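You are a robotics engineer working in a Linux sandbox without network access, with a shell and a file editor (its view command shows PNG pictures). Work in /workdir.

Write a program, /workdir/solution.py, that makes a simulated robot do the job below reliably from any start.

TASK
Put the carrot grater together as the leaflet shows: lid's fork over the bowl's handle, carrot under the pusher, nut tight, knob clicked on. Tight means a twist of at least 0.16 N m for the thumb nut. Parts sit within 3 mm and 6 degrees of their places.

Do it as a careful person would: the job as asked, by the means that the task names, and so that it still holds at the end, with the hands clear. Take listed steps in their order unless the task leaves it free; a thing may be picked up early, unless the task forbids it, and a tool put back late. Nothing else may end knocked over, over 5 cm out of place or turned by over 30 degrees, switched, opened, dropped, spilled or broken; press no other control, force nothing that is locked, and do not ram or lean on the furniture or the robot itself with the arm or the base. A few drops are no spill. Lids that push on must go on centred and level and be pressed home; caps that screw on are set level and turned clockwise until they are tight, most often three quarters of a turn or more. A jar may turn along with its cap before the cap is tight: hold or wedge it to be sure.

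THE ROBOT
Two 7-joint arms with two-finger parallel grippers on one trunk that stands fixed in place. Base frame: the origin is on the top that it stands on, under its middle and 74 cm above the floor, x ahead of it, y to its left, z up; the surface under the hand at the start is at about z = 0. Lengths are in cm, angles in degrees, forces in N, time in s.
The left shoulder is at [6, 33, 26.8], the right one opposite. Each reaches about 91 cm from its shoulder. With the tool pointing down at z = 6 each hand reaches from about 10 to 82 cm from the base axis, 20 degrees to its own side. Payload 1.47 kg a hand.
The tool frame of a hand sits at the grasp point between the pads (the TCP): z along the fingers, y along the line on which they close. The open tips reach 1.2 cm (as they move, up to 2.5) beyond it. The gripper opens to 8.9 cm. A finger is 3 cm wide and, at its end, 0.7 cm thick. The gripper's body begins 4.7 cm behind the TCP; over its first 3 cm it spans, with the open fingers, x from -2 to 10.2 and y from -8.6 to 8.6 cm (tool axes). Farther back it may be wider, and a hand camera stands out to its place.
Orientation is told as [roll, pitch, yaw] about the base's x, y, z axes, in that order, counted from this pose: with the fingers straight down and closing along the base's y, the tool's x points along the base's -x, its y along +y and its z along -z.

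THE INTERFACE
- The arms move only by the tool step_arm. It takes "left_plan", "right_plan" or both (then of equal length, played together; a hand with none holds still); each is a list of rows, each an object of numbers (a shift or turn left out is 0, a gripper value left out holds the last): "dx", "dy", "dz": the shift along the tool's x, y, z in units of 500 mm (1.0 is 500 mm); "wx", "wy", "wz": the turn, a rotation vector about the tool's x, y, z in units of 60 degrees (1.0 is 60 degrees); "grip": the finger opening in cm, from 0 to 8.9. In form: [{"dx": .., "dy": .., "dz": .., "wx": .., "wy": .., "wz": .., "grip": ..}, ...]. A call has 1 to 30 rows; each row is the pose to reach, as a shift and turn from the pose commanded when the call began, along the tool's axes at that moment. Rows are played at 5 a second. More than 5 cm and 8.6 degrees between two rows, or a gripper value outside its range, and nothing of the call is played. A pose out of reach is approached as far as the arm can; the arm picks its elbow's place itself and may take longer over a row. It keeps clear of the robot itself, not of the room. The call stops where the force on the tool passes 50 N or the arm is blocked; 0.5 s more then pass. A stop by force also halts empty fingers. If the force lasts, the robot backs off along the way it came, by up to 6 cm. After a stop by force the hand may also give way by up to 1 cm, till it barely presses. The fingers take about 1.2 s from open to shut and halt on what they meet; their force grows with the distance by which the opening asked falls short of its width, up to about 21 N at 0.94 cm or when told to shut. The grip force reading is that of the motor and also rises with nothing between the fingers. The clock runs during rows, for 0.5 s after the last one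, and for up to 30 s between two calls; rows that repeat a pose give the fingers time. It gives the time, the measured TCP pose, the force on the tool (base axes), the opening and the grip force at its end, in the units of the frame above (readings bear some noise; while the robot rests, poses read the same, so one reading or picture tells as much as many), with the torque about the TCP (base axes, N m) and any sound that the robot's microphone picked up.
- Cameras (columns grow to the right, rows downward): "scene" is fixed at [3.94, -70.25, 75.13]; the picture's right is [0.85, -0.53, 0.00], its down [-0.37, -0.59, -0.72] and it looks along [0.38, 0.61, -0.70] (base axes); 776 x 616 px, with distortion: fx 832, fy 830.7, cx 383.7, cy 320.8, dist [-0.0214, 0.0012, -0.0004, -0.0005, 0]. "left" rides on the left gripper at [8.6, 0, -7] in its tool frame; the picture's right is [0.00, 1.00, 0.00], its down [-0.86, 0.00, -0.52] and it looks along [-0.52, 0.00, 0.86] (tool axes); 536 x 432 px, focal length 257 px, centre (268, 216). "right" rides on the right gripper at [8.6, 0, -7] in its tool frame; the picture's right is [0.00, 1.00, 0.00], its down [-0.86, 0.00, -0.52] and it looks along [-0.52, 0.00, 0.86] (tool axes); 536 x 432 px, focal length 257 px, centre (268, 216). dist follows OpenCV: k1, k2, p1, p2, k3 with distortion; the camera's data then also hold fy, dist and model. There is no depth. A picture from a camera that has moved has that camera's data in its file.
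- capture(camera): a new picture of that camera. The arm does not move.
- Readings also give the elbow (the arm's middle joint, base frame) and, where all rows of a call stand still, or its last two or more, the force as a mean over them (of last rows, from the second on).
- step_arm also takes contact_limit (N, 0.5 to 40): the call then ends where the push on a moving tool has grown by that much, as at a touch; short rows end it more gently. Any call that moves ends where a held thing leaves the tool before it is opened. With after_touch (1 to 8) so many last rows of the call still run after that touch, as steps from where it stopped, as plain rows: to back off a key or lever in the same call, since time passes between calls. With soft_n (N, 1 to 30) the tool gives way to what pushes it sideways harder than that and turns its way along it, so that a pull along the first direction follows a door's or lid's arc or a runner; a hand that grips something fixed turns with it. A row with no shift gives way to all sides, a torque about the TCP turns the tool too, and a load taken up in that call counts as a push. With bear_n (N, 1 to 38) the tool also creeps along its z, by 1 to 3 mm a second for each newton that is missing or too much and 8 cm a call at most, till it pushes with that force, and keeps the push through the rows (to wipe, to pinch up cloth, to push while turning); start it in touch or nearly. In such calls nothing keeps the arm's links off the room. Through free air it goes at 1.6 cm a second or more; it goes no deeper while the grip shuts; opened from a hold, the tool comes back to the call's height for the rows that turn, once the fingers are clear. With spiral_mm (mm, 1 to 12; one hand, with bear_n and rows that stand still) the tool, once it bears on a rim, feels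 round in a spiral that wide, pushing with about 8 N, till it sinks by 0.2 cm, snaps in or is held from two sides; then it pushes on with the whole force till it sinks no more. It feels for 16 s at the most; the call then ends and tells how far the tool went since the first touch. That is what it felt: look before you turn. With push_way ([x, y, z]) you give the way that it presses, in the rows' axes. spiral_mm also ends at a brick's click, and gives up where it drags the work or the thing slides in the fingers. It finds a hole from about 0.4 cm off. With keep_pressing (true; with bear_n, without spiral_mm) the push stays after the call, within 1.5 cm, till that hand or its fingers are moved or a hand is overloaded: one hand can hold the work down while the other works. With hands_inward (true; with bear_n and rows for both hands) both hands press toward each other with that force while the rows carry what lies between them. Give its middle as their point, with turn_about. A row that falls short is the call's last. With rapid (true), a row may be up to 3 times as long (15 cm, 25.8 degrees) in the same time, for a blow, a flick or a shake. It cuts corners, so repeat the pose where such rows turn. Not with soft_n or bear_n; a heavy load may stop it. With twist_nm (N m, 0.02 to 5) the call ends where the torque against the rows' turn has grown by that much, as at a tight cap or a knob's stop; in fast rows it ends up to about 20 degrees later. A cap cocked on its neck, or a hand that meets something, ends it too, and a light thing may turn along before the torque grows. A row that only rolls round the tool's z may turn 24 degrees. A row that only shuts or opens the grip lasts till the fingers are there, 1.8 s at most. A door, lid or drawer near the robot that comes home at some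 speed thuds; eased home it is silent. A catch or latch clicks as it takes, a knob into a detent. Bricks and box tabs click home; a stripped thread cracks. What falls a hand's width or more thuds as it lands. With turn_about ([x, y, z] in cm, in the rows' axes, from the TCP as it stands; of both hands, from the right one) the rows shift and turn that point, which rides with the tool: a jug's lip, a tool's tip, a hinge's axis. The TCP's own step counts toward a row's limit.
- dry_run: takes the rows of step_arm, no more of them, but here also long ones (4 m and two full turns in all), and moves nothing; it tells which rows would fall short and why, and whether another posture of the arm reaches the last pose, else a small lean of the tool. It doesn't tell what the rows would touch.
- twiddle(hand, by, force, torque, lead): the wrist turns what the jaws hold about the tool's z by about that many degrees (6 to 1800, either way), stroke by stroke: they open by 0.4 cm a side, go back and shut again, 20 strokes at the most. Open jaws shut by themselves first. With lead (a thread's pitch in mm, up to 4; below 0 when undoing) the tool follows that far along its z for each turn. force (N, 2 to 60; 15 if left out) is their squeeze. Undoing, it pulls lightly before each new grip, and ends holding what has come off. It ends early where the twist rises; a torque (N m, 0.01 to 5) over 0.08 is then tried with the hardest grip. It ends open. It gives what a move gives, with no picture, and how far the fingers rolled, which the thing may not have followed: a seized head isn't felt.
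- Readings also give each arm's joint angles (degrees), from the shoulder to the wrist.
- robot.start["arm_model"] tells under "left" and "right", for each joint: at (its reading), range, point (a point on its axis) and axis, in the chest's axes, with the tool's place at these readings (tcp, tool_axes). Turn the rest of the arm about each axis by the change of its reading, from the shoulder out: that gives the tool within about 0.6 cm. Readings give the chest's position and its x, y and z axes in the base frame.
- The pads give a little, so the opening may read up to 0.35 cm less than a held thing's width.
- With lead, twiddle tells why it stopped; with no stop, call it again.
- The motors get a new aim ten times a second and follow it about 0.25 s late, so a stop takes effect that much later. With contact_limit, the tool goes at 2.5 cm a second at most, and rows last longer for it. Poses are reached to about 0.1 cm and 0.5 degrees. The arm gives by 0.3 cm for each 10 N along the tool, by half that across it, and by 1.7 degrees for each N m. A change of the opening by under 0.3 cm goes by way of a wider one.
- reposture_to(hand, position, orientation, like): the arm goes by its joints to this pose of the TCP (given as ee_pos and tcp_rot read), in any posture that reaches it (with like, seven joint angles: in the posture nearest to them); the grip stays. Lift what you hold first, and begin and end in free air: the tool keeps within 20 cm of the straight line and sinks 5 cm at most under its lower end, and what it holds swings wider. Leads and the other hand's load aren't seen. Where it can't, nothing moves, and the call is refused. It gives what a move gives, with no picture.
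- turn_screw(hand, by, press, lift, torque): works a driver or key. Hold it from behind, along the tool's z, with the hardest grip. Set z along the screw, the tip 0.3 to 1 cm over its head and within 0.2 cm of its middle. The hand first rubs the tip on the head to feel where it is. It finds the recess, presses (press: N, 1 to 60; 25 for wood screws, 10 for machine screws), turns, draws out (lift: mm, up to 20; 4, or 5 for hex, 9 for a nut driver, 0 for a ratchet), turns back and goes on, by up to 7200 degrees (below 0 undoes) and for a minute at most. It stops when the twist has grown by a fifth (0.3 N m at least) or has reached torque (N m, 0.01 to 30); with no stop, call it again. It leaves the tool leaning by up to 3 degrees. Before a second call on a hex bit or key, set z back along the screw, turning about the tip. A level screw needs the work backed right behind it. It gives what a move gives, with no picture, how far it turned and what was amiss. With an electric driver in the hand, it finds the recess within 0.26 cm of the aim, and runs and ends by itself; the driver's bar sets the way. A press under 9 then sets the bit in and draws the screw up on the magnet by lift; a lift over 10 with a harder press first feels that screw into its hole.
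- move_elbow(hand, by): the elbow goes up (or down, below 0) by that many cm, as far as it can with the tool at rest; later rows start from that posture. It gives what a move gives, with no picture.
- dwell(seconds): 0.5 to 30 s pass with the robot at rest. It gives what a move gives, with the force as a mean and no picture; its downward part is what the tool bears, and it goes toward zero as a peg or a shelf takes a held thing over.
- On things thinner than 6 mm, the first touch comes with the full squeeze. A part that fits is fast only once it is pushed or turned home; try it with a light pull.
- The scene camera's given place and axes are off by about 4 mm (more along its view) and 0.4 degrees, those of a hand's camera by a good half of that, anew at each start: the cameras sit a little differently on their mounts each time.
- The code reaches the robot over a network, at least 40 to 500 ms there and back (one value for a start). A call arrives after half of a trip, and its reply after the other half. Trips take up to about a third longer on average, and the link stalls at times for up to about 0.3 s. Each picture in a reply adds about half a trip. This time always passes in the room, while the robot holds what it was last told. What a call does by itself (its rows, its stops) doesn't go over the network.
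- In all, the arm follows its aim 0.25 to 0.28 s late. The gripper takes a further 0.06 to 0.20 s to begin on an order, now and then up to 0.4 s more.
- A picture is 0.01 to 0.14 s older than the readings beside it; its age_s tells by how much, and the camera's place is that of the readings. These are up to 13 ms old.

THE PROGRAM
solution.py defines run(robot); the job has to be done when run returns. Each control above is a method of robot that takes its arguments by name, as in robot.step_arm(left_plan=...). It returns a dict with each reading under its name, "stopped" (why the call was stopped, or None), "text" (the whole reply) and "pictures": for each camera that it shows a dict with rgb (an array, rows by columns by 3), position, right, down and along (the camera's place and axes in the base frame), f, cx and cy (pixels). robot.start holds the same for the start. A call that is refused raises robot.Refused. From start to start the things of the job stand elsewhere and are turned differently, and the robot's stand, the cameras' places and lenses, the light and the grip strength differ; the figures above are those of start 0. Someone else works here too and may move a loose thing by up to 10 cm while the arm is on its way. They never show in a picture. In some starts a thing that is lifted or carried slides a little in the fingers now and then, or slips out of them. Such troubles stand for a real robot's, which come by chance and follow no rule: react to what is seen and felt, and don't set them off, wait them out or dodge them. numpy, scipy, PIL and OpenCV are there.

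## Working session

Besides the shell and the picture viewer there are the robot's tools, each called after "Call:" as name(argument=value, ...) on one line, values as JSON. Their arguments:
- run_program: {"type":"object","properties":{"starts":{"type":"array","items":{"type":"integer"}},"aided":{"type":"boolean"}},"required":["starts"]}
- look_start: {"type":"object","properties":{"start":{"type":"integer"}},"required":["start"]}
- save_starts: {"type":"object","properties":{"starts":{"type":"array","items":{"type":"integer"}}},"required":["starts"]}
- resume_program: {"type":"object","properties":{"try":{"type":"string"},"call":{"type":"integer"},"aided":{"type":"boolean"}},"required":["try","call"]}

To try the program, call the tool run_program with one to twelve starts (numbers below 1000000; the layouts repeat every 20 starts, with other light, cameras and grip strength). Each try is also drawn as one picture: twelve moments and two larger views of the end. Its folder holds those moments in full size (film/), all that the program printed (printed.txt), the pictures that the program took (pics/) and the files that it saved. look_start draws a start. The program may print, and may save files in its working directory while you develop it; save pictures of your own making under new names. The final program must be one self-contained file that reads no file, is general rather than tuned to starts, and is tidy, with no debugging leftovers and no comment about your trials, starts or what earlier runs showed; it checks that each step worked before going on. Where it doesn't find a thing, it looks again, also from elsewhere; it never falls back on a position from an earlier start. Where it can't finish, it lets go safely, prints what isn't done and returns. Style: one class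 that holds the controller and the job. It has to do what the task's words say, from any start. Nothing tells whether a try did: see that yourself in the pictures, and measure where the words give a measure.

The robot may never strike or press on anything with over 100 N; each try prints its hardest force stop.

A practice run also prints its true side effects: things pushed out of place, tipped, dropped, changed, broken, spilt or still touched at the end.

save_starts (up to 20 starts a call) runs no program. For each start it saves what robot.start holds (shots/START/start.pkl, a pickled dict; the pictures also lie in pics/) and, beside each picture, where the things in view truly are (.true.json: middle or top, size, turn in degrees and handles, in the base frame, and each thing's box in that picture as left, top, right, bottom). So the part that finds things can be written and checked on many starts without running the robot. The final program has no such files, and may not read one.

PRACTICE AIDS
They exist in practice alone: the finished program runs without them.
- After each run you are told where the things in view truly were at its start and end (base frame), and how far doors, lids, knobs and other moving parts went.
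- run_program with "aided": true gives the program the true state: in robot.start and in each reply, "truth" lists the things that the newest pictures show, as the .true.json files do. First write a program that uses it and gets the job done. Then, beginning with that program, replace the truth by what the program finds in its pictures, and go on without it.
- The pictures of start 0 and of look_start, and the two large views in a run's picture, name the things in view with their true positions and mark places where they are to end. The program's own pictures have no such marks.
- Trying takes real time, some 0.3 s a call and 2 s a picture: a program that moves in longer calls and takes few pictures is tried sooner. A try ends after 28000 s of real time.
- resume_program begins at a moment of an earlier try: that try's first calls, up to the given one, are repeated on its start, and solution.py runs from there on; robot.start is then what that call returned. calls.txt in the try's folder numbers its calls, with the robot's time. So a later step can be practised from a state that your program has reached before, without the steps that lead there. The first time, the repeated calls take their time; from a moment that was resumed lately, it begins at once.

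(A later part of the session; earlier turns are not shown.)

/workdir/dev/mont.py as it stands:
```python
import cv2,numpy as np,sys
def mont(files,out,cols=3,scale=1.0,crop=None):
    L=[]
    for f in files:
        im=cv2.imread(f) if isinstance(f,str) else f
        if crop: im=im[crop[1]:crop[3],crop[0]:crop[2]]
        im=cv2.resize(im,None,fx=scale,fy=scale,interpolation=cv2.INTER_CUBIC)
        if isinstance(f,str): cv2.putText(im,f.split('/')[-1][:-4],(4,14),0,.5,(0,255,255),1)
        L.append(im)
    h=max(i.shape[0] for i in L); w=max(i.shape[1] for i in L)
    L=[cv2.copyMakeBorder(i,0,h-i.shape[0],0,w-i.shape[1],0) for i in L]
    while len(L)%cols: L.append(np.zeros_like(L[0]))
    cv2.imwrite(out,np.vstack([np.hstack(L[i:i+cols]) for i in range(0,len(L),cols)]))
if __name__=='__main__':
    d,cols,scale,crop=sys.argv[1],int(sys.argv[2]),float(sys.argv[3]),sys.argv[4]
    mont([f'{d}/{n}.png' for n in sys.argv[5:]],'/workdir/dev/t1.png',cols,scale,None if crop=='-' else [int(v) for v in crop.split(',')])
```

```bash
cd /workdir; cat src/c_vision.py src/d_planning.py src/e_grasps.py
```

```text
# ---------------------------------------------------------------- colours

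def hues(rgb):
    """Redness, blueness and lightness, as logarithms."""
    red, green, blue = np.moveaxis(np.log(np.maximum(rgb, 0) + 6), -1, 0)
    return np.stack([red - green, blue - green, (red + green + blue) / 3], axis=-1)


def table_tint(views):
    """The hues of the table top as one camera shows them, found by way of the board's wood."""
    samples = np.concatenate([hues(view.rgb[::4, ::4]).reshape(-1, 3) for view in views])
    tint = np.array([.23, -.38, 0])
    for step, radius in (((0, 0), .16), ((0, 0), .1), ((-.3, .29), .06), ((0, 0), .04)):
        near = length(samples[:, :2] - tint[:2] - step) < radius
        if near.any():
            tint = np.median(samples[near], axis=0)
    return tint


def likeness(rgb, tint):
    """How well each pixel suits each of the colours, from 0 to 1."""
    def over(value, softness):
        return np.clip(.5 + value / softness, 0, 1)

    red, blue, light = np.moveaxis(hues(rgb) - tint, -1, 0)
    orange = over(np.maximum(red - .44, .845 * red + .535 * blue - .22), .08)
    green = over(-red - .3 * blue - .08, .08)
    table = over(.055 - np.hypot(red, blue), .04)
    wood = over(red - blue - .47, .08) * (1 - orange) * (1 - green)
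    grey = 1 - np.maximum.reduce([orange, green, table, wood])
    dark = np.maximum(grey * over(-.05 - light, .5), over(-1.2 - light, .3) * (1 - orange) * (1 - green))
    pale = grey * over(light + .85, .2)
    return np.stack([np.ones_like(grey), pale, grey, dark, orange, green, grey, dark, wood, table])


# ---------------------------------------------------------------- fitting models to pictures
# A view holds the picture (`rgb`), the camera (`eye`, `focal`, `centre`), the pose of its hand
# (`tool`) and the other things that stood around then (`scene`).

def altered(view, **changes):
    return Record(**{**vars(view), **changes})


def tinted(view, tint):
    """The view with its colours sorted out."""
    return altered(view, tint=tint, suits=np.float16(likeness(cv2.GaussianBlur(view.rgb, (0, 0), .7), tint)))


def project(view, points):
    local = apply(inverse(view.eye), points)
    return view.focal * local[..., :2] / np.maximum(local[..., 2:], .1) + view.centre, local


def sight(view, pixels):
    rays = np.c_[(pixels - view.centre) / view.focal, np.ones(len(pixels))] @ view.eye[:3, :3].T
    return rays / length(rays)[:, None]


def in_picture(view, pixels, margin):
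    """The lowest rows don't count: they can show the camera's housing."""
    return ((pixels > margin) & (pixels < np.multiply(view.rgb.shape[1::-1], (1, .93)) - margin)).all(axis=-1)


def outline(view, form, place):
    """The edges of a thing that a view should show: where, and between which colours."""
    eye = apply(inverse(place), view.eye[:3, 3])
    edges = np.concatenate([form.edges] + [np.reshape(s.contour(eye), (-1, 4, 3)) for s in form.drawn])
    facing = np.einsum('nij,nj->ni', edges[:, 2:], eye - edges[:, 0]) > 0
    crease = facing.all(axis=1) & ((edges[:, 2] * edges[:, 3]).sum(axis=1) < .85)
    lifted = edges[:, 0] + .012 * (edges[:, 2:] * facing[..., None]).sum(axis=1)
    pixels = project(view, apply(place, edges[:, 0]))[0]
    steps = project(view, apply(place, edges[:, 0] + edges[:, 1] * .1))[0] * 10 - pixels * 10
    keep = (crease | (facing[:, 0] != facing[:, 1])) & in_picture(view, pixels, 4)
    points, pixels, steps = edges[keep, 0], pixels[keep], steps[keep]
    normals = steps[:, ::-1] * (1, -1) / (length(steps)[:, None] + 1e-9)
    direct = apply(place, lifted[keep]) - view.eye[:3, 3]
    rays = np.r_[direct / length(direct)[:, None],
                 sight(view, pixels - 1.5 * normals), sight(view, pixels + 1.5 * normals)]
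    depth, colours = (a.reshape(3, -1) for a in cast([(form, place)] + view.scene, view.eye[:3, 3], rays))
    shown = (depth[0] > length(direct) - .03) & ~(depth[1:] < length(direct) - 2.5).any(axis=0)
    return Record(points=points[shown], pixels=pixels[shown], normals=normals[shown],
                  weights=np.minimum(length(steps[shown]) / 2, 1.5), sides=colours[1:, shown].T)


def find_edges(view, edges, reach):
    """The best few edges in the picture across each expected edge: their offsets and quality."""
    offsets = np.arange(-reach - 2.5, reach + 2.6, .5)
    across, along = edges.normals[:, None], edges.normals[:, None, ::-1] * (1, -1)
    strip = 0
    for aside in (-1.2, 0, 1.2):
        spots = (edges.pixels[:, None] + offsets[:, None] * across + aside * along).astype(np.float32)
        strip = strip + cv2.remap(view.rgb, spots, None, cv2.INTER_CUBIC, borderMode=cv2.BORDER_REPLICATE) / 3
    slope = length(strip[:, 3:-1] - strip[:, 1:-3] + (strip[:, 4:] - strip[:, :-4]) / 2) / 2
    before, here, after = slope[:, 2:-4], slope[:, 3:-3], slope[:, 4:-2]
    peak = (here > before) & (here >= after)
    found = offsets[5:-5] + .25 * (before - after) / np.minimum(before - 2 * here + after, -1e-6)
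    quality = peak * here ** 2 / (here ** 2 + (3 + .025 * strip[:, 5:-5].mean(axis=2)) ** 2)
    suits, row = .3 + .7 * likeness(strip, view.tint), np.arange(len(strip))
    quality *= suits[edges.sides[:, 0], row, 1:-9] * suits[edges.sides[:, 1], row, 9:-1]
    best = np.argsort(-quality / (1 + (found / reach) ** 2), axis=1)[:, :4]
    return np.take_along_axis(found, best, 1), np.take_along_axis(quality, best, 1)


def edge_equations(view, edges, found, place, blur):
    """Normal equations that pull a thing (first six unknowns) and the camera onto found edges."""
    points = apply(place, edges.points)
    pixels, local = project(view, points)
    misses = found[0] - ((pixels - edges.pixels) * edges.normals).sum(axis=1)[:, None]
    beliefs = found[1] * np.exp(-.5 * (misses / blur) ** 2)
    total = beliefs.sum(axis=1)
    miss, weights = (beliefs * misses).sum(axis=1) / (total + 1e-9), edges.weights * total / (total + .15)
    pull = np.c_[edges.normals, -(edges.normals * local[:, :2]).sum(axis=1) / local[:, 2]]
    pull *= view.focal / local[:, 2:]
    outer = pull @ view.eye[:3, :3].T
    slopes = np.c_[outer, np.radians(np.cross(points - place[:3, 3], outer)),
                   -pull, -np.radians(np.cross(local, pull))]
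    weighted = slopes.T * weights / blur ** 2
    return weighted @ slopes, weighted @ miss, edges.weights @ beliefs.max(axis=1)


def fit(form, guess, views, spread, reach=6, held=False, play=1e-6):
    """Moves a thing from `guess` onto the edges in the views.

    `spread` is the doubt in the guess along and about the outer axes, `play` that in the camera's
    mount, whose correction is `remount`. A held thing is placed in the frame of the hand.
    `support` is the share of its edges that the pictures bear out.
    """
    prior = np.diag(1 / np.square(np.r_[spread, [play] * 6]))
    place, remount = guess, pose()
    for reach in [reach] + [r for r in (6, 2.5) if r < reach]:
        traced = []
        for view in views:
            frame = view.tool if held else pose()
            edges = outline(altered(view, eye=view.eye @ remount), form, frame @ place)
            if len(edges.points):
                traced.append((view, inverse(frame) @ view.eye, edges, find_edges(view, edges, reach)))
        for blur in np.geomspace(reach / 2, max(reach / 6, .7), 7):
            matrix, vector, borne = prior, prior @ np.r_[change(place, guess), change(remount, pose())], 0.
            for view, eye, edges, found in traced:
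                terms = edge_equations(altered(view, eye=eye @ remount), edges, found, place, blur)
                matrix, vector, borne = matrix + terms[0], vector + terms[1], borne + terms[2]
            steps = np.linalg.solve(matrix, vector).reshape(4, 3)
            place, remount = nudged(place, *steps[:2]), remount @ pose(*steps[2:])
    expected = sum(edges.weights.sum() for _, _, edges, _ in traced)
    return Record(pose=place, remount=remount, doubt=np.sqrt(np.diag(np.linalg.inv(matrix))),
                  support=borne / (expected + 3), expected=expected)


# ---------------------------------------------------------------- finding things

def staged(view, scene):
    """The view with more things in it. A coarse grid holds their `depth` and their `known` colour."""
    row, column = np.mgrid[2:view.rgb.shape[0]:4, 2:view.rgb.shape[1]:4]
    met = cast(scene, view.eye[:3, 3], sight(view, np.c_[column.ravel(), row.ravel()]))
    depth, colour = (values.reshape(row.shape) for values in met)
    return altered(view, scene=view.scene + scene, depth=np.minimum(depth, view.depth),
                   known=np.where(depth < view.depth, colour, view.known))


def screened(view, colour):
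    """The view with the `open` pixels: those where a thing of that colour would stand out."""
    alike = (colour,) if colour in (ORANGE, GREEN, BLACK) else (WHITE, STEEL, CLEAR)
    free = ~np.isin(view.known, (NOTHING, FINGER) + alike)
    free = cv2.erode(np.uint8(free), np.ones((3, 3)))
    return altered(view, open=cv2.resize(free, view.rgb.shape[1::-1], interpolation=cv2.INTER_NEAREST) > 0)


def match(kind, places, views):
    """For each pose: how well a part covers its own colours in the views, and stands out from them."""
    form, every = kind.form, len(kind.form.edges) // 150 + 1
    inner = (form.edges[:, 0] - .15 * form.edges[:, 2:].sum(axis=1))[::every]
    points = places[:, None, :3, 3] + inner @ places[:, :3, :3].transpose(0, 2, 1)
    around = np.array([spin(angle)[:2, 0] for angle in range(0, 360, 15)])
    colours = np.r_[form.colours[::every], [kind.sign[0]] * len(around)]
    weights = np.bincount(form.colours[::every])[form.colours[::every]] ** -.7
    weights = np.r_[weights / weights.sum(), [-.6 / len(around)] * len(around)]
    total, count = 0., .3
    for view in views:
        pixels = project(view, points)[0]
        halo = np.take_along_axis(pixels, (pixels @ around.T).argmax(axis=1)[..., None], 1) + 5 * around
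        pixels = np.concatenate([pixels, halo], axis=1)
        inside = in_picture(view, pixels, 1)
        column, row = np.moveaxis(np.int32(pixels + .5) * inside[..., None], -1, 0)
        inside &= view.open[row, column]
        total = total + (view.suits[colours, row, column] * inside) @ weights
        count = count + inside @ np.maximum(weights, 0)
    return total / count


def patches(view, colour, radius):
    """Rays through round patches of a colour, about `radius` wide, and the height of the ground."""
    mask = np.uint8((view.suits[colour] > .5) & view.open)
    _, labels, stats, _ = cv2.connectedComponentsWithStats(1 - mask, connectivity=4)
    mask[stats[labels, cv2.CC_STAT_AREA] < 60 * radius ** 2] = 1
    width = cv2.GaussianBlur(cv2.distanceTransform(mask, cv2.DIST_L2, 5), (0, 0), 1)
    row, column = np.nonzero((width == cv2.dilate(width, np.ones((9, 9)))) & (width > 2))
    rays, reach = sight(view, np.c_[column, row]), view.depth[row // 4, column // 4]
    size = width[row, column] * reach / view.focal / radius
    good = (size > .45) & (size < 1.9) & (rays[:, 2] < -.3)
    rays, centres = rays[good], sight(view, np.c_[column, row][good] // 4 * 4 + 2)
    return zip(rays, view.eye[2, 3] + reach[good] * centres[:, 2])


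def guesses(kind, views):
    """Likely poses of a part, the best first."""
    colour, spot, radius = kind.sign
    rests = [np.array([spin(turn) @ pose(turn=(0, tip, 0)) for turn in range(0, 360 if tip else kind.period or 1, 10)])
             for tip in kind.leans]
    found = []
    for view in views:
        for ray, ground in patches(view, colour, radius):
            for rest in rests:
                height = ground + apply(rest[0], spot)[2] - apply(rest[0], kind.form.edges[:, 0])[:, 2].min(initial=0)
                places = rest.copy()
                places[:, :3, 3] = view.eye[:3, 3] + ray * (height - view.eye[2, 3]) / ray[2] - rest[:, :3, :3] @ spot
                scores = match(kind, places, views)
                found.append((scores.max(), places[scores.argmax()]))
    kept = []
    for score, place in sorted(found, key=lambda pair: -pair[0]):
        if score > .2 and all(length(place[:3, 3] - other[:3, 3]) > 1 or abs(lean(place) - lean(other)) > 20
                              for other in kept):
            kept.append(place)
    return kept


def best_views(form, place, views, count):
    """The views that show most of a thing."""
    def shown(view):
        pixels, local = project(view, apply(place, form.edges[::5, 0]))
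        inside = in_picture(view, pixels, 4)
        column, row = np.int32(pixels[inside]).T // 4
        return ((view.depth[row, column] > length(local[inside]) - 3) / length(local[inside])).sum()

    return sorted(views, key=shown)[-count:]


def twins(kind, place, views):
    """The poses of a part that are easily taken for `place`."""
    if 45 < lean(place) < 135:
        middle = apply(place, kind.form.middle)
        return [place, pose(middle, (0, 0, 180)) @ pose(-middle) @ place]
    if kind.period == 360:
        turned = np.array([place @ spin(angle) for angle in range(0, 360, 5)])
        return [place, turned[match(kind, turned, views).argmax()]]
    return [place @ spin(angle) for angle in np.arange(0, kind.period or 1, 23)]


def best(fits):
    return max(fits, key=lambda result: result.support)


def grounded(kind, place, view):
    """A part moved along the line of sight till it rests on what is under it."""
    middle, points = apply(place, kind.form.middle), apply(place, kind.form.edges[::7, 0])
    rays = (points - middle) * (.5, .5, 0) - 20 * UP
    depth = cast(view.scene[1:], middle + 20 * UP, rays / length(rays)[:, None])[0]
    heights = middle[2] + 20 - 20 * depth / length(rays)
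    ground = heights[heights < middle[2] + 1].max(initial=-1)
    way = middle - view.eye[:3, 3]
    return nudged(place, way * np.clip(ground - min(points[:, 2].min(), place[2, 3]), -1.5, 1.5) / min(way[2], -3))


def settle(kind, guess, views):
    """Fits a part that rests on something near a guess."""
    views = [screened(view, kind.sign[0]) for view in views]
    first = grounded(kind, fit(kind.form, guess, views, (.7, .7, .2, .01, .01, 5), 10).pose, views[-1])
    level = best(fit(kind.form, twin, views, (.3, .3, .02, .01, .01, 8)) for twin in twins(kind, first, views))
    tipped = fit(kind.form, level.pose, views, (.3, .3, .3, 4, 4, 5))
    result = tipped if tipped.support > 1.12 * level.support else level
    return altered(result, score=result.support + .5 * match(kind, result.pose[None], views)[0])


def find(kind, views):
    """The best fit of a part anywhere in the views, or None."""
    views, trials = [screened(view, kind.sign[0]) for view in views], []
    for guess in guesses(kind, views)[:6]:
        near = best_views(kind.form, guess, views, 3)
        result = fit(kind.form, guess, near, (.7, .7, .3, .01, .01, 5), 9)
        trials.append((result.support + .5 * match(kind, result.pose[None], near)[0], result.pose, near))
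    fits = [settle(kind, place, near) for _, place, near in sorted(trials, key=lambda trial: trial[0])[-2:]]
    return max(fits, key=lambda result: result.score, default=None)

# ---------------------------------------------------------------- routes

def polar(hand, tool):
    """A tool pose as its arm sees it: radius, azimuth, height, the wrist's roll and two leans."""
    heading, offset = yaw(tool @ attitude(0)), tool[:3, 3] - BASES[hand]
    return np.r_[length(offset[:2]), bearing(offset), offset[2], wrapped(heading - bearing(offset)),
                 change(pose(), spin(-heading) @ tool @ attitude(0))[3:5]]


def from_polar(hand, values):
    radius, azimuth, height, roll, *leans = values
    return (pose(BASES[hand], (0, 0, azimuth)) @ pose((radius, 0, height), (0, 0, roll))
            @ pose(turn=(*leans, 0)) @ attitude(0))


def swing(hand, start, end, step):
    """Poses round the arm's foot from `start` to `end`, about `step` apart, that begin and end gently."""
    first = polar(hand, start)
    way = polar(hand, end) - first
    distance = length([way[0], way[2], np.radians(way[1]) * max(first[0], first[0] + way[0])])
    turn = abs(way[1] + way[3]) + length(way[4:])
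    shares = np.linspace(0, 1, int(max(distance / step, turn / (2.2 + step))) + 2)[1:]
    return [from_polar(hand, first + way * share ** 2 * (3 - 2 * share)) for share in shares]


def line(start, end, step):
    """Poses along the straight way from `start` to `end`, at most `step` apart."""
    way = change(start, end)
    count = int(max(length(way[:3]) / step, length(way[3:]) / 4)) + 1
    return [nudged(start, *(way * share).reshape(2, 3)) for share in np.linspace(0, 1, count + 1)[1:]]


def nearest(poses, tool):
    """The pose on a way that a tool has got to."""
    def apart(place):
        return length(change(place, tool) * (1, 1, 1, .05, .05, .05))

    index = min(range(len(poses)), key=lambda i: apart(poses[i]))
    around = poses[max(index - 1, 0):index + 2]
    return min((place for pair in zip(around, around[1:]) for place in [pair[0]] + line(*pair, .03)), key=apart)


def descent(start, end, catches):
    """Heights on the way down, close together near the catches and the end."""
    heights = [start]
    while heights[-1] > end:
        careful = any(-.35 < heights[-1] - catch < .75 for catch in (*catches, end + .1))
        heights.append(max(heights[-1] - (.09 if careful else .4), end))
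    return heights


def rows(start, poses):
    """The poses as rows of step_arm."""
    steps = [change(pose(), inverse(start) @ place) / (50, 50, 50, 60, 60, 60) for place in poses]
    return [dict(zip(('dx', 'dy', 'dz', 'wx', 'wy', 'wz'), step.tolist())) for step in steps]


def gap(centres, radii, scene):
    """The least distance between some balls and a scene, up to 5 cm."""
    least = 5.
    for form, place in scene:
        local = apply(inverse(place), centres)
        near = length(local - form.middle) < form.radius + radii + least
        for solid in form.solids if near.any() else ():
            least = min(least, (solid.distance(local[near]) - radii[near]).min())
    return least


def clearance(hand, tools, balls, scene):
    """The least distance between a scene and the balls of a hand, with its wrist, at some poses."""
    tools = np.reshape(tools, (-1, 4, 4))
    centres = tools[:, None, :3, 3] + balls[:, :3] @ tools[:, :3, :3].transpose(0, 2, 1)
    axis = tools[:, :3, 2]
    wrist = tools[:, :3, 3] - 27 * axis
    inward = BASES[hand] + 50 * UP - wrist
    inward -= axis * (inward * axis).sum(axis=1)[:, None]
    housing = wrist + 7.6 * inward / length(inward)[:, None]
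    return gap(np.r_[centres.reshape(-1, 3), housing],
               np.r_[np.tile(balls[:, 3], len(tools)), np.full(len(tools), 5.5)], scene)


def route(hand, start, end, balls, scene, step, lowest):
    """The lowest clear way between two poses, as legs: up, across and down. None if there is none."""
    margin = min(1.5, clearance(hand, [start, end], balls, scene)) - .2
    for level in np.arange(max(min(start[2, 3], end[2, 3]), lowest), 50, 2.5):
        first, last = (raised(tool, max(level - tool[2, 3], 0)) for tool in (start, end))
        if clearance(hand, line(start, first, 2) + swing(hand, first, last, 1.5) + line(last, end, 2),
                     balls, scene) > margin:
            legs = line(start, first, step), swing(hand, first, last, step), line(last, end, step)
            return [leg for leg, needed in zip(legs, (level > start[2, 3], True, level > end[2, 3])) if needed]
    return None


def strain(hand, tools):
    """How awkward poses are for an arm: about 1 when they are hard, and endless out of reach."""
    offset = tools[..., :3, 3] - BASES[hand]
    roll, wrist = wrapped(yaw(tools @ attitude(0)) - bearing(offset)), offset - 27 * tools[..., :3, 2]
    near, far = length(wrist[..., :2]), length(wrist - 27 * UP)
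    outward = (tools[..., :2, 2] * offset[..., :2]).sum(axis=-1) / length(offset[..., :2])
    cost = ((roll / 150) ** 4 + (np.maximum(25 - near, 0) / 10) ** 2 + (np.maximum(far - 45, 0) / 22) ** 2
            + (np.maximum(outward - .4, 0) / .4) ** 2)
    return np.where((abs(roll) > 160) | (abs(bearing(offset)) > 110) | (far > 70) | (near < 12), np.inf, cost)


def viewpoint(spot, distance, heading, tilt):
    """The tool pose whose camera looks straight at `spot`."""
    return pose(spot) @ attitude(heading, tilt) @ pose(-CAMERA[:3, 3] - distance * CAMERA[:3, 2])

# ---------------------------------------------------------------- grasps

def holds(kind, lying):
    """Ways to pinch a part with the camera toward its x axis: their cost, and the tool in its frame."""
    pinch = kind.pinch
    for tilt in (-55, -45, -35, 35, 45, 55) if lying else (0, -15, 15, -30, 30, -40, 40, -50, 50):
        sine, cosine = abs(np.sin(np.radians(tilt))), np.cos(np.radians(tilt))
        for tip in kind.tips:
            for aside in (1, .4, 0, -.4, -.8) if lying else (min(abs(tilt) / 35, 1),):
                low = tip + (1.5 - aside) * sine
                high = low + min((1.5 + aside) / max(sine, .01), 3.5 / cosine)
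                contact = min(high, pinch.high) - max(low, pinch.low)
                if contact > .5:
                    cost = .3 * (tilt / 45) ** 2 + .2 * (tilt > 0) + .4 / contact + .02 * kind.tips.index(tip)
                    yield cost, (pose((0, 0, low)) @ attitude(0, tilt)
                                 @ pose((-aside * np.sign(tilt), 0, -fingertip(2 * pinch.radius))))


def tip_height(kind, grip):
    """The height of the fingers' lowest corner over the foot of a held part."""
    end = fingertip(2 * kind.pinch.radius)
    return apply(inverse(grip), [(-1.5, 0, end), (1.5, 0, end)])[:, 2].min()


def grasps(kind, start, goals, ground, others, fits):
    """Grasps that take a part from `start` to one of the `goals`, the easiest first.

    The hand may come close to the `ground` but should keep off the `others`.
    `fits(hand, grip, goal)` tells whether there is room for the hand at a goal.
    """
    lying, width = lean(start) > 45, 2 * kind.pinch.radius
    costs, options = [], []
    for cost, hold in holds(kind, lying):
        upper_side = bearing(start[2, :2]) + 180 * (hold[0, 2] > 0)
        for turn in (upper_side,) if lying else range(0, 360, 15):
            grasp = pose((kind.pinch.x, 0, 0), (0, 0, turn)) @ hold
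            for hand in BASES:
                costs.append(cost + strain(hand, start @ grasp) + strain(hand, np.array(goals) @ grasp))
                options.append((hand, grasp))
    itself, hover = [(kind.form, start)], max(apply(start, kind.form.edges[:, 0])[:, 2].max() / 2, 5)
    for margin, spare in ((.7, 2.2), (.1, 1.2)):
        done, wide, narrow = set(), hand_balls(width + spare), hand_balls(width + .5)
        for index in np.argsort(costs, axis=None)[:np.isfinite(costs).sum()]:
            option, goal = divmod(index, len(goals))
            if option in done:
                continue
            hand, grasp = options[option]
            tools = [raised(start @ grasp, height) for height in (0, 1, 2.5, hover)]
            if (clearance(hand, tools[0], narrow, ground + itself) < .1
                    or clearance(hand, tools, wide, ground + itself) < .1
                    or clearance(hand, tools, wide, others) < margin):
                done.add(option)
            elif fits(hand, inverse(grasp), goals[goal]):
                done.add(option)
                yield Record(hand=hand, tool=tools[0], hover=tools[-1], grip=inverse(grasp),
                             opening=width + spare, goal=goals[goal])
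```

```bash
cd /workdir; cat dev/t_log.py dev/lib.py dev/g1.py dev/kin.py; ls runs/030_start1 | head -20; wc -l runs/030_start*/log.txt
```

```text
import pickle, time, functools, traceback
np.set_printoptions(precision=2, suppress=True, linewidth=200)
LOG = open('log.txt', 'w', buffering=1)
NAMES = {'bowl': 'grater bowl', 'spindle': 'drive spindle', 'disc': 'grating disc', 'lid': 'grater lid', 'carrot': 'carrot piece', 'pusher': 'food pusher', 'crank': 'crank arm', 'nut': 'thumb nut', 'knob': 'crank knob'}
_job = None; _depth = 0; _n = 0; _t0 = time.time(); STATS = {}
def P(T): return f'{T[:3, 3]} y{yaw(T):.1f} l{lean(T):.1f}'
def TT(T): return f'{T[:3, 3]} h{yaw(T @ attitude(0)):.0f} t{np.degrees(np.arcsin(-T[2, 0])):.0f}'
def log(*a): print(f"{_job.readings['time']:6.1f}" + ' ' * _depth, *a, file=LOG)
_print = print
def print(*a, **k):
    _print(*a, **k)
    if not k and _job: log('PRINT', *a)
def show(x):
    if isinstance(x, np.ndarray) and x.shape == (4, 4): return TT(x) if x[2, 2] < -.3 else P(x)
    if isinstance(x, (list, tuple)): return f'<{len(x)}>'
    if isinstance(x, Record):
        if hasattr(x, 'support'): return f'fit({P(x.pose)} s{x.support:.2f} e{x.expected:.0f}' + (f' sc{x.score:.2f})' if hasattr(x, 'score') else ')')
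        if hasattr(x, 'hover'): return f'plan({x.hand} {TT(x.tool)} -> {TT(x.goal @ inverse(x.grip))} tip {x.opening:.1f})'
        return 'rec'
    return f'{x:.2f}' if isinstance(x, float) else str(x)
def wrap(name, enter=False, extra=None, quiet=None):
    f = getattr(GraterJob, name, None) or globals()[name]
    @functools.wraps(f)
    def g(*a, **k):
        global _depth
        args = ' '.join(show(x) for x in a if not isinstance(x, GraterJob))
        if enter: log('>', name, args)
        _depth += 1
        try: r = f(*a, **k)
        finally: _depth -= 1
        if not (quiet and quiet(r, *a, **k)) and (not enter or r is not None or extra): log(name, '' if enter else args, '=', show(r), extra(r, *a, **k) if extra else '')
        return r
    if hasattr(GraterJob, name): setattr(GraterJob, name, g)
    else: globals()[name] = g
for n in 'survey install pick insert search tighten inspect put_back press_home straddle let_go point_crank finish relocate'.split():
    if hasattr(GraterJob, n): wrap(n, True)
for n in 'plan refit settle find locate'.split(): wrap(n)
wrap('reaches', quiet=lambda r, *a: r)
wrap('travel', extra=lambda r, j, h, *a, **k: f"J {np.round(j.readings[h + '_joint angles']).astype(int)} elbow z {j.readings[h + '_elbow'][2]}", quiet=lambda r, j, h, *a, **k: abs(j.readings[h + '_joint angles'][2]) < 40)
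wrap('calibrate', extra=lambda r, j, h, s: f"{change(CAMERA, j.mount[h])} {P(j.places['bowl'])}")
wrap('set_grip', extra=lambda r, j, h, o: f"{j.opening(h)} F {j.readings[h + '_gripper_force']}", quiet=lambda r, j, h, o: o > 0)
def pe(r, j, h, poses, **k):
    R = j.readings; t = [l for l in R['text'].split('\n') if l.startswith('heard')]
    if j.load and 'contact_limit' in k and not r: STATS[j.load.name] = STATS.get(j.load.name, 0) + 1
    return f"{k} at {TT(j.tool(h))} err {change(j.aim[h], j.tool(h))[:3]} F {R[h + '_wrist_force']} T {R[h + '_torque']} g {j.opening(h)} {(R['stopped'] or '')[:60]} {t or ''}" + (f' H {j.load_height():.2f}' if j.load else '')
wrap('play', extra=pe, quiet=lambda r, j, h, poses, **k: r and 'twist_nm' not in k and k.get('contact_limit', 9) > 3 and 'heard' not in j.readings['text'])
_watch = GraterJob.watch_load
def watch(j, *a):
    g = j.load.grip; F = []; old = globals()['fit']
    globals()['fit'] = lambda *a, **k: F.append(old(*a, **k)) or F[-1]
    try: _watch(j, *a)
    finally: globals()['fit'] = old
    log('held', *[f'{change(g, f.pose)} s{f.support:.2f}' for f in F[:2]], f'e{F[0].expected:.0f}')
GraterJob.watch_load = watch
_snap = GraterJob.snapshot
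def snap(j, hand):
    global _n
    out = {}; cap = j.robot.capture
    class R:
        def __getattr__(s, k): return getattr(robot0, k)
        def capture(s, **k): out.update(cap(**k)); return out
    robot0 = j.robot; j.robot = R()
    try: shot = _snap(j, hand)
    finally: j.robot = robot0
    _n += 1
    d = dict(vars(shot), rgb=np.uint8(shot.rgb), mount=dict(j.mount), tint=dict(j.tint), places=dict(j.places), built=list(j.built), truth=out.get('truth'),
             ground=[p for _, p in j.ground], room=[p for _, p in j.room], load=j.load and (j.load.name, j.load.grip))
    pickle.dump(d, open(f's{_n:03d}.pkl', 'wb'))
    names = [j.load.name] if j.load else []
    log(f'#{_n}', hand, TT(shot.tool), *[f"TRUE {t['centre']} y{t['yaw']} t{t['tilt']}" for t in out.get('truth') or [] if t['name'] in [NAMES[n] for n in names]])
    return shot
GraterJob.snapshot = snap
def run(robot):
    global _job
    _job = GraterJob(robot)
    try: _job.run()
    except Exception: log(traceback.format_exc()); print(traceback.format_exc()[-600:])
    print('touches', STATS, 'real', round(time.time() - _t0))
from scipy.spatial import cKDTree
import pickle, sys, glob, json, time
for f in sorted(glob.glob('/workdir/src/[a-e]_*.py')): exec(compile(open(f).read(), f, 'exec'))
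np.set_printoptions(precision=3, suppress=True, linewidth=200)
sys.path.insert(0, '/workdir/dev')
from mont import mont
if 'agreement' not in dir():
    def agreement(a, b, sides): return 1
NOM = CAMERA
def rtool(r, h):
    tool = pose(r[h + '_ee_pos']); tool[:3, :3] = Rotation.from_euler('xyz', r[h + '_tcp_rot'], degrees=True).as_matrix() @ np.diag([-1., 1, -1]); return tool
def load(f):
    p = pickle.load(open('/workdir/runs/' + f + '.pkl', 'rb')); r = p['read']
    h = min(('left', 'right'), key=lambda h: abs(np.linalg.norm(p['position'] - r[h + '_ee_pos']) - 11.1))
    tool = rtool(r, h)
    return Record(name=f, hand=h, rgb=p['rgb'].astype('f4'), eye=tool @ CAMERA, focal=p['f'], centre=np.array([p['cx'] - .5, p['cy'] - .5]), tool=tool,
                  scene=[(fingers(r[h + '_grip_width']), tool)], truth={t['name']: t for t in p['truth'] or []}, read=r)
def draw(view, form, place, scale=4, pad=12, size=None):
    e = outline(view, form, place)
    if not len(e.points): return np.zeros((10, 10, 3), 'u1')
    lo = np.maximum(e.pixels.min(0) - pad, 0).astype(int); hi = (e.pixels.max(0) + pad).astype(int)
    if size: scale = size / (hi - lo).max()
    im = cv2.resize(view.rgb[lo[1]:hi[1], lo[0]:hi[0], ::-1].clip(0, 255).astype('u1'), None, fx=scale, fy=scale, interpolation=cv2.INTER_CUBIC)
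    for p in e.pixels: cv2.circle(im, tuple(np.round(((p - lo + .5) * scale - .5) * 16).astype(int)), 16, (255, 0, 255), -1, cv2.LINE_AA, 4)
    return im
RUNS = {s: ('027' if s < 3 else '028' if s < 15 else '029') + f'_start{s}' for s in range(20)}
SURVEY = 'sr0 sr1 sr2 sr3 sl0 sl1 sl2 sl3'.split(); CAL = 'cr0 cr1 cr2 cr3 cl0 cl1 cl2 cl3'.split()
NAMES = {'bowl': 'grater bowl', 'spindle': 'drive spindle', 'disc': 'grating disc', 'lid': 'grater lid', 'carrot': 'carrot piece', 'pusher': 'food pusher', 'crank': 'crank arm', 'nut': 'thumb nut', 'knob': 'crank knob', 'board': 'grater board', 'leaflet': 'leaflet'}
def truths(views):
    T = {}
    for v in views:
        for n, t in v.truth.items():
            if t['centre'][2] < 50: T[n] = t
    return {k: T[n] for k, n in NAMES.items() if n in T}
CENTRE = dict(bowl=(1.39, 0, 3.3), spindle=(0, 0, 7.7), disc=(0, 0, .75), lid=(.7, 0, 2.7), carrot=(0, 0, 1.9), pusher=(0, 0, 2.2), crank=(2.74, 0, 1.3), nut=(0, 0, .7), knob=(0, 0, 1.5))
def true_pose(name, t): return pose(t['centre'], (0, 0, t['yaw'])) @ pose(-np.array(CENTRE[name]))
def prepared(s, names=SURVEY + CAL):
    V = [load(f'{RUNS[s]}/{n}') for n in names]
    tint = {h: table_tint([v for v in V if v.hand == h and v.name.split('/')[1][0] == 's']) for h in BASES}
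    V = [tinted(v, tint[v.hand]) for v in V]
    return V
def classes(v):
    pal = np.array([(0, 0, 0), (255, 255, 255), (0, 0, 0), (255, 0, 255), (0, 100, 255), (0, 255, 0), (0, 0, 0), (0, 0, 0), (0, 110, 130), (90, 90, 60)], 'f4')
    return (np.einsum('chw,ck->hwk', np.float32(v.suits), pal).clip(0, 255) * (.4 + .6 * getattr(v, 'open', np.ones(1))[..., None])).astype('u1')
def stage0(v, scene): return staged(altered(v, scene=[], depth=np.inf, known=NOTHING), v.scene + scene)

def calibrated(s):
    import os
    f = f'/tmp/cal{s}.pkl'; V = prepared(s)
    if not os.path.exists(f):
        b = upright(find(PARTS['bowl'], [stage0(v, FIXTURES + [(TOP, pose((40, 0, 2), (0, 0, -90)))]) for v in V[:4]]).pose); M = {}
        for h in ('right', 'left'):
            r = fit(PARTS['bowl'].form, b, [v for v in V if v.hand == h], (1, 1, .3, .01, .01, 5), 14, play=.3); M[h] = r.remount; b = upright(r.pose)
        pickle.dump((b, M), open(f, 'wb'))
    b, M = pickle.load(open(f, 'rb'))
    return [altered(v, eye=v.eye @ M[v.hand]) for v in V], b, M
def room(s):
    V, b, M = calibrated(s)
    V = [stage0(v, []) for v in V]; W = best_views(LEAFLET, b @ LEAFLET_PLACE, V[:8], 3)
    lf = max((fit(LEAFLET, b @ pose((dx, 0, 0)) @ LEAFLET_PLACE, W, (1, 2, .3, .1, .5, 2), 14) for dx in range(-6, 7, 2)), key=lambda r: r.support)
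    scene = FIXTURES + [(TOP, b), (BOARD, b), (PEG, b), (WALL, b), (LEAFLET_BULK, lf.pose), (PARTS['bowl'].form, b)]
    return [staged(v, scene) for v in V], b, M, scene
def err(name, p, t):
    c = apply(p, CENTRE[name]) - t['centre']; k = PARTS[name]
    yaw = wrapped(bearing(p[:2, 0]) - t['yaw'], k.period) if k.period and t['tilt'] < 20 else 0
    return length(c), yaw, lean(p) - t['tilt']
import sys; sys.path.insert(0,'/workdir/dev')
from lib import *
exec(open('/workdir/src/f_job.py').read())
from multiprocessing import Pool
def TT(T): return f'h{yaw(T @ attitude(0)):.0f} t{np.degrees(np.arcsin(-T[2, 0])):.0f}'
def one(s):
    b,M=pickle.load(open(f'/tmp/cal{s}.pkl','rb')); j=GraterJob.__new__(GraterJob)
    from layouts import L
    lf=L[s].get('leaflet'); dx=-(lf['centre'][1]-b[1,3]) if lf else 0
    j.ground=[(TOP,b),(BOARD,b)]; j.room=FIXTURES+[(PEG,b),(WALL,b),(LEAFLET_BULK,b@pose((dx,0,0))@LEAFLET_PLACE)]
    j.places=dict(pickle.load(open(f'/tmp/parts{s}.pkl','rb')),bowl=b); j.park=lambda h:0; j.reaches=lambda h,p:True; o=f'{s:2d}'
    for n in STEPS:
        t0=time.time()
        try:
            p=j.plan(n); o+=f' |{n[:2]} {p.hand[0]} {TT(p.tool)}>{TT(p.goal@inverse(p.grip))}'+('!' if p.opening<2*PARTS[n].pinch.radius+2 else '')
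        except RuntimeError: o+=f' |{n} NONE'
        if time.time()-t0>3: o+=f' ({time.time()-t0:.0f}s)'
        j.places[n]=j.seat(n)
    return o
with Pool(2) as p:
    for o in p.imap(one,[int(a) for a in sys.argv[1:]] or range(20)): print(o)
class Kin:
    def __init__(s, m, chest=(0, 0, 26.8)):
        s.at = np.array(m['at']); s.lo, s.hi = np.array(m['range']).T
        s.pt = np.array(m['point']) + chest; s.ax = np.array(m['axis']); s.ax /= np.linalg.norm(s.ax, axis=1)[:, None]
        s.tcp = np.array(m['tcp']) + chest; s.R = np.array(m['tool_axes']).T
    def fk(s, q):
        R, t = np.eye(3), np.zeros(3); P, A = [], []
        Rs = Rot.from_rotvec(s.ax * np.radians(np.array(q) - s.at)[:, None]).as_matrix()
        for i in range(7):
            P.append(R @ s.pt[i] + t); A.append(R @ s.ax[i])
            t = t + R @ (s.pt[i] - Rs[i] @ s.pt[i]); R = R @ Rs[i]
        return R @ s.tcp + t, R @ s.R, np.array(P), np.array(A)
    def ik(s, p, R, q, n=80):
        q = np.array(q, float)
        for i in range(n):
            c, C, P, A = s.fk(q)
            e = np.r_[(p - c) / 30, Rot.from_matrix(R @ C.T).as_rotvec()]
            J = np.vstack([np.cross(A, c - P).T / 30, A.T, [0, 0, .05, 0, 0, 0, 0]])
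            d = np.linalg.solve(J.T @ J + 1e-3 * np.eye(7), J.T @ np.r_[e, -.05 * np.radians(q[2])])
            q += np.degrees(d / max(1, np.abs(d).max() / .4))
        q[6] = (q[6] + 180) % 360 - 180
        return q, np.linalg.norm(e)
def tool(heading, tilt):
    """camera side toward heading (deg); tilt>0: the tool leans toward the camera side (camera low)"""
    return rv([0, 0, heading + 180]) @ rv([0, -tilt, 0]) @ R0
calls.txt
film
film.png
log.txt
pics
printed.txt
s001.pkl
s002.pkl
s003.pkl
s004.pkl
s005.pkl
s006.pkl
s007.pkl
s008.pkl
s009.pkl
s010.pkl
s011.pkl
s012.pkl
s013.pkl
s014.pkl
   849 runs/030_start1/log.txt
   341 runs/030_start15/log.txt
   170 runs/030_start4/log.txt
   406 runs/030_start5/log.txt
  1766 total
```

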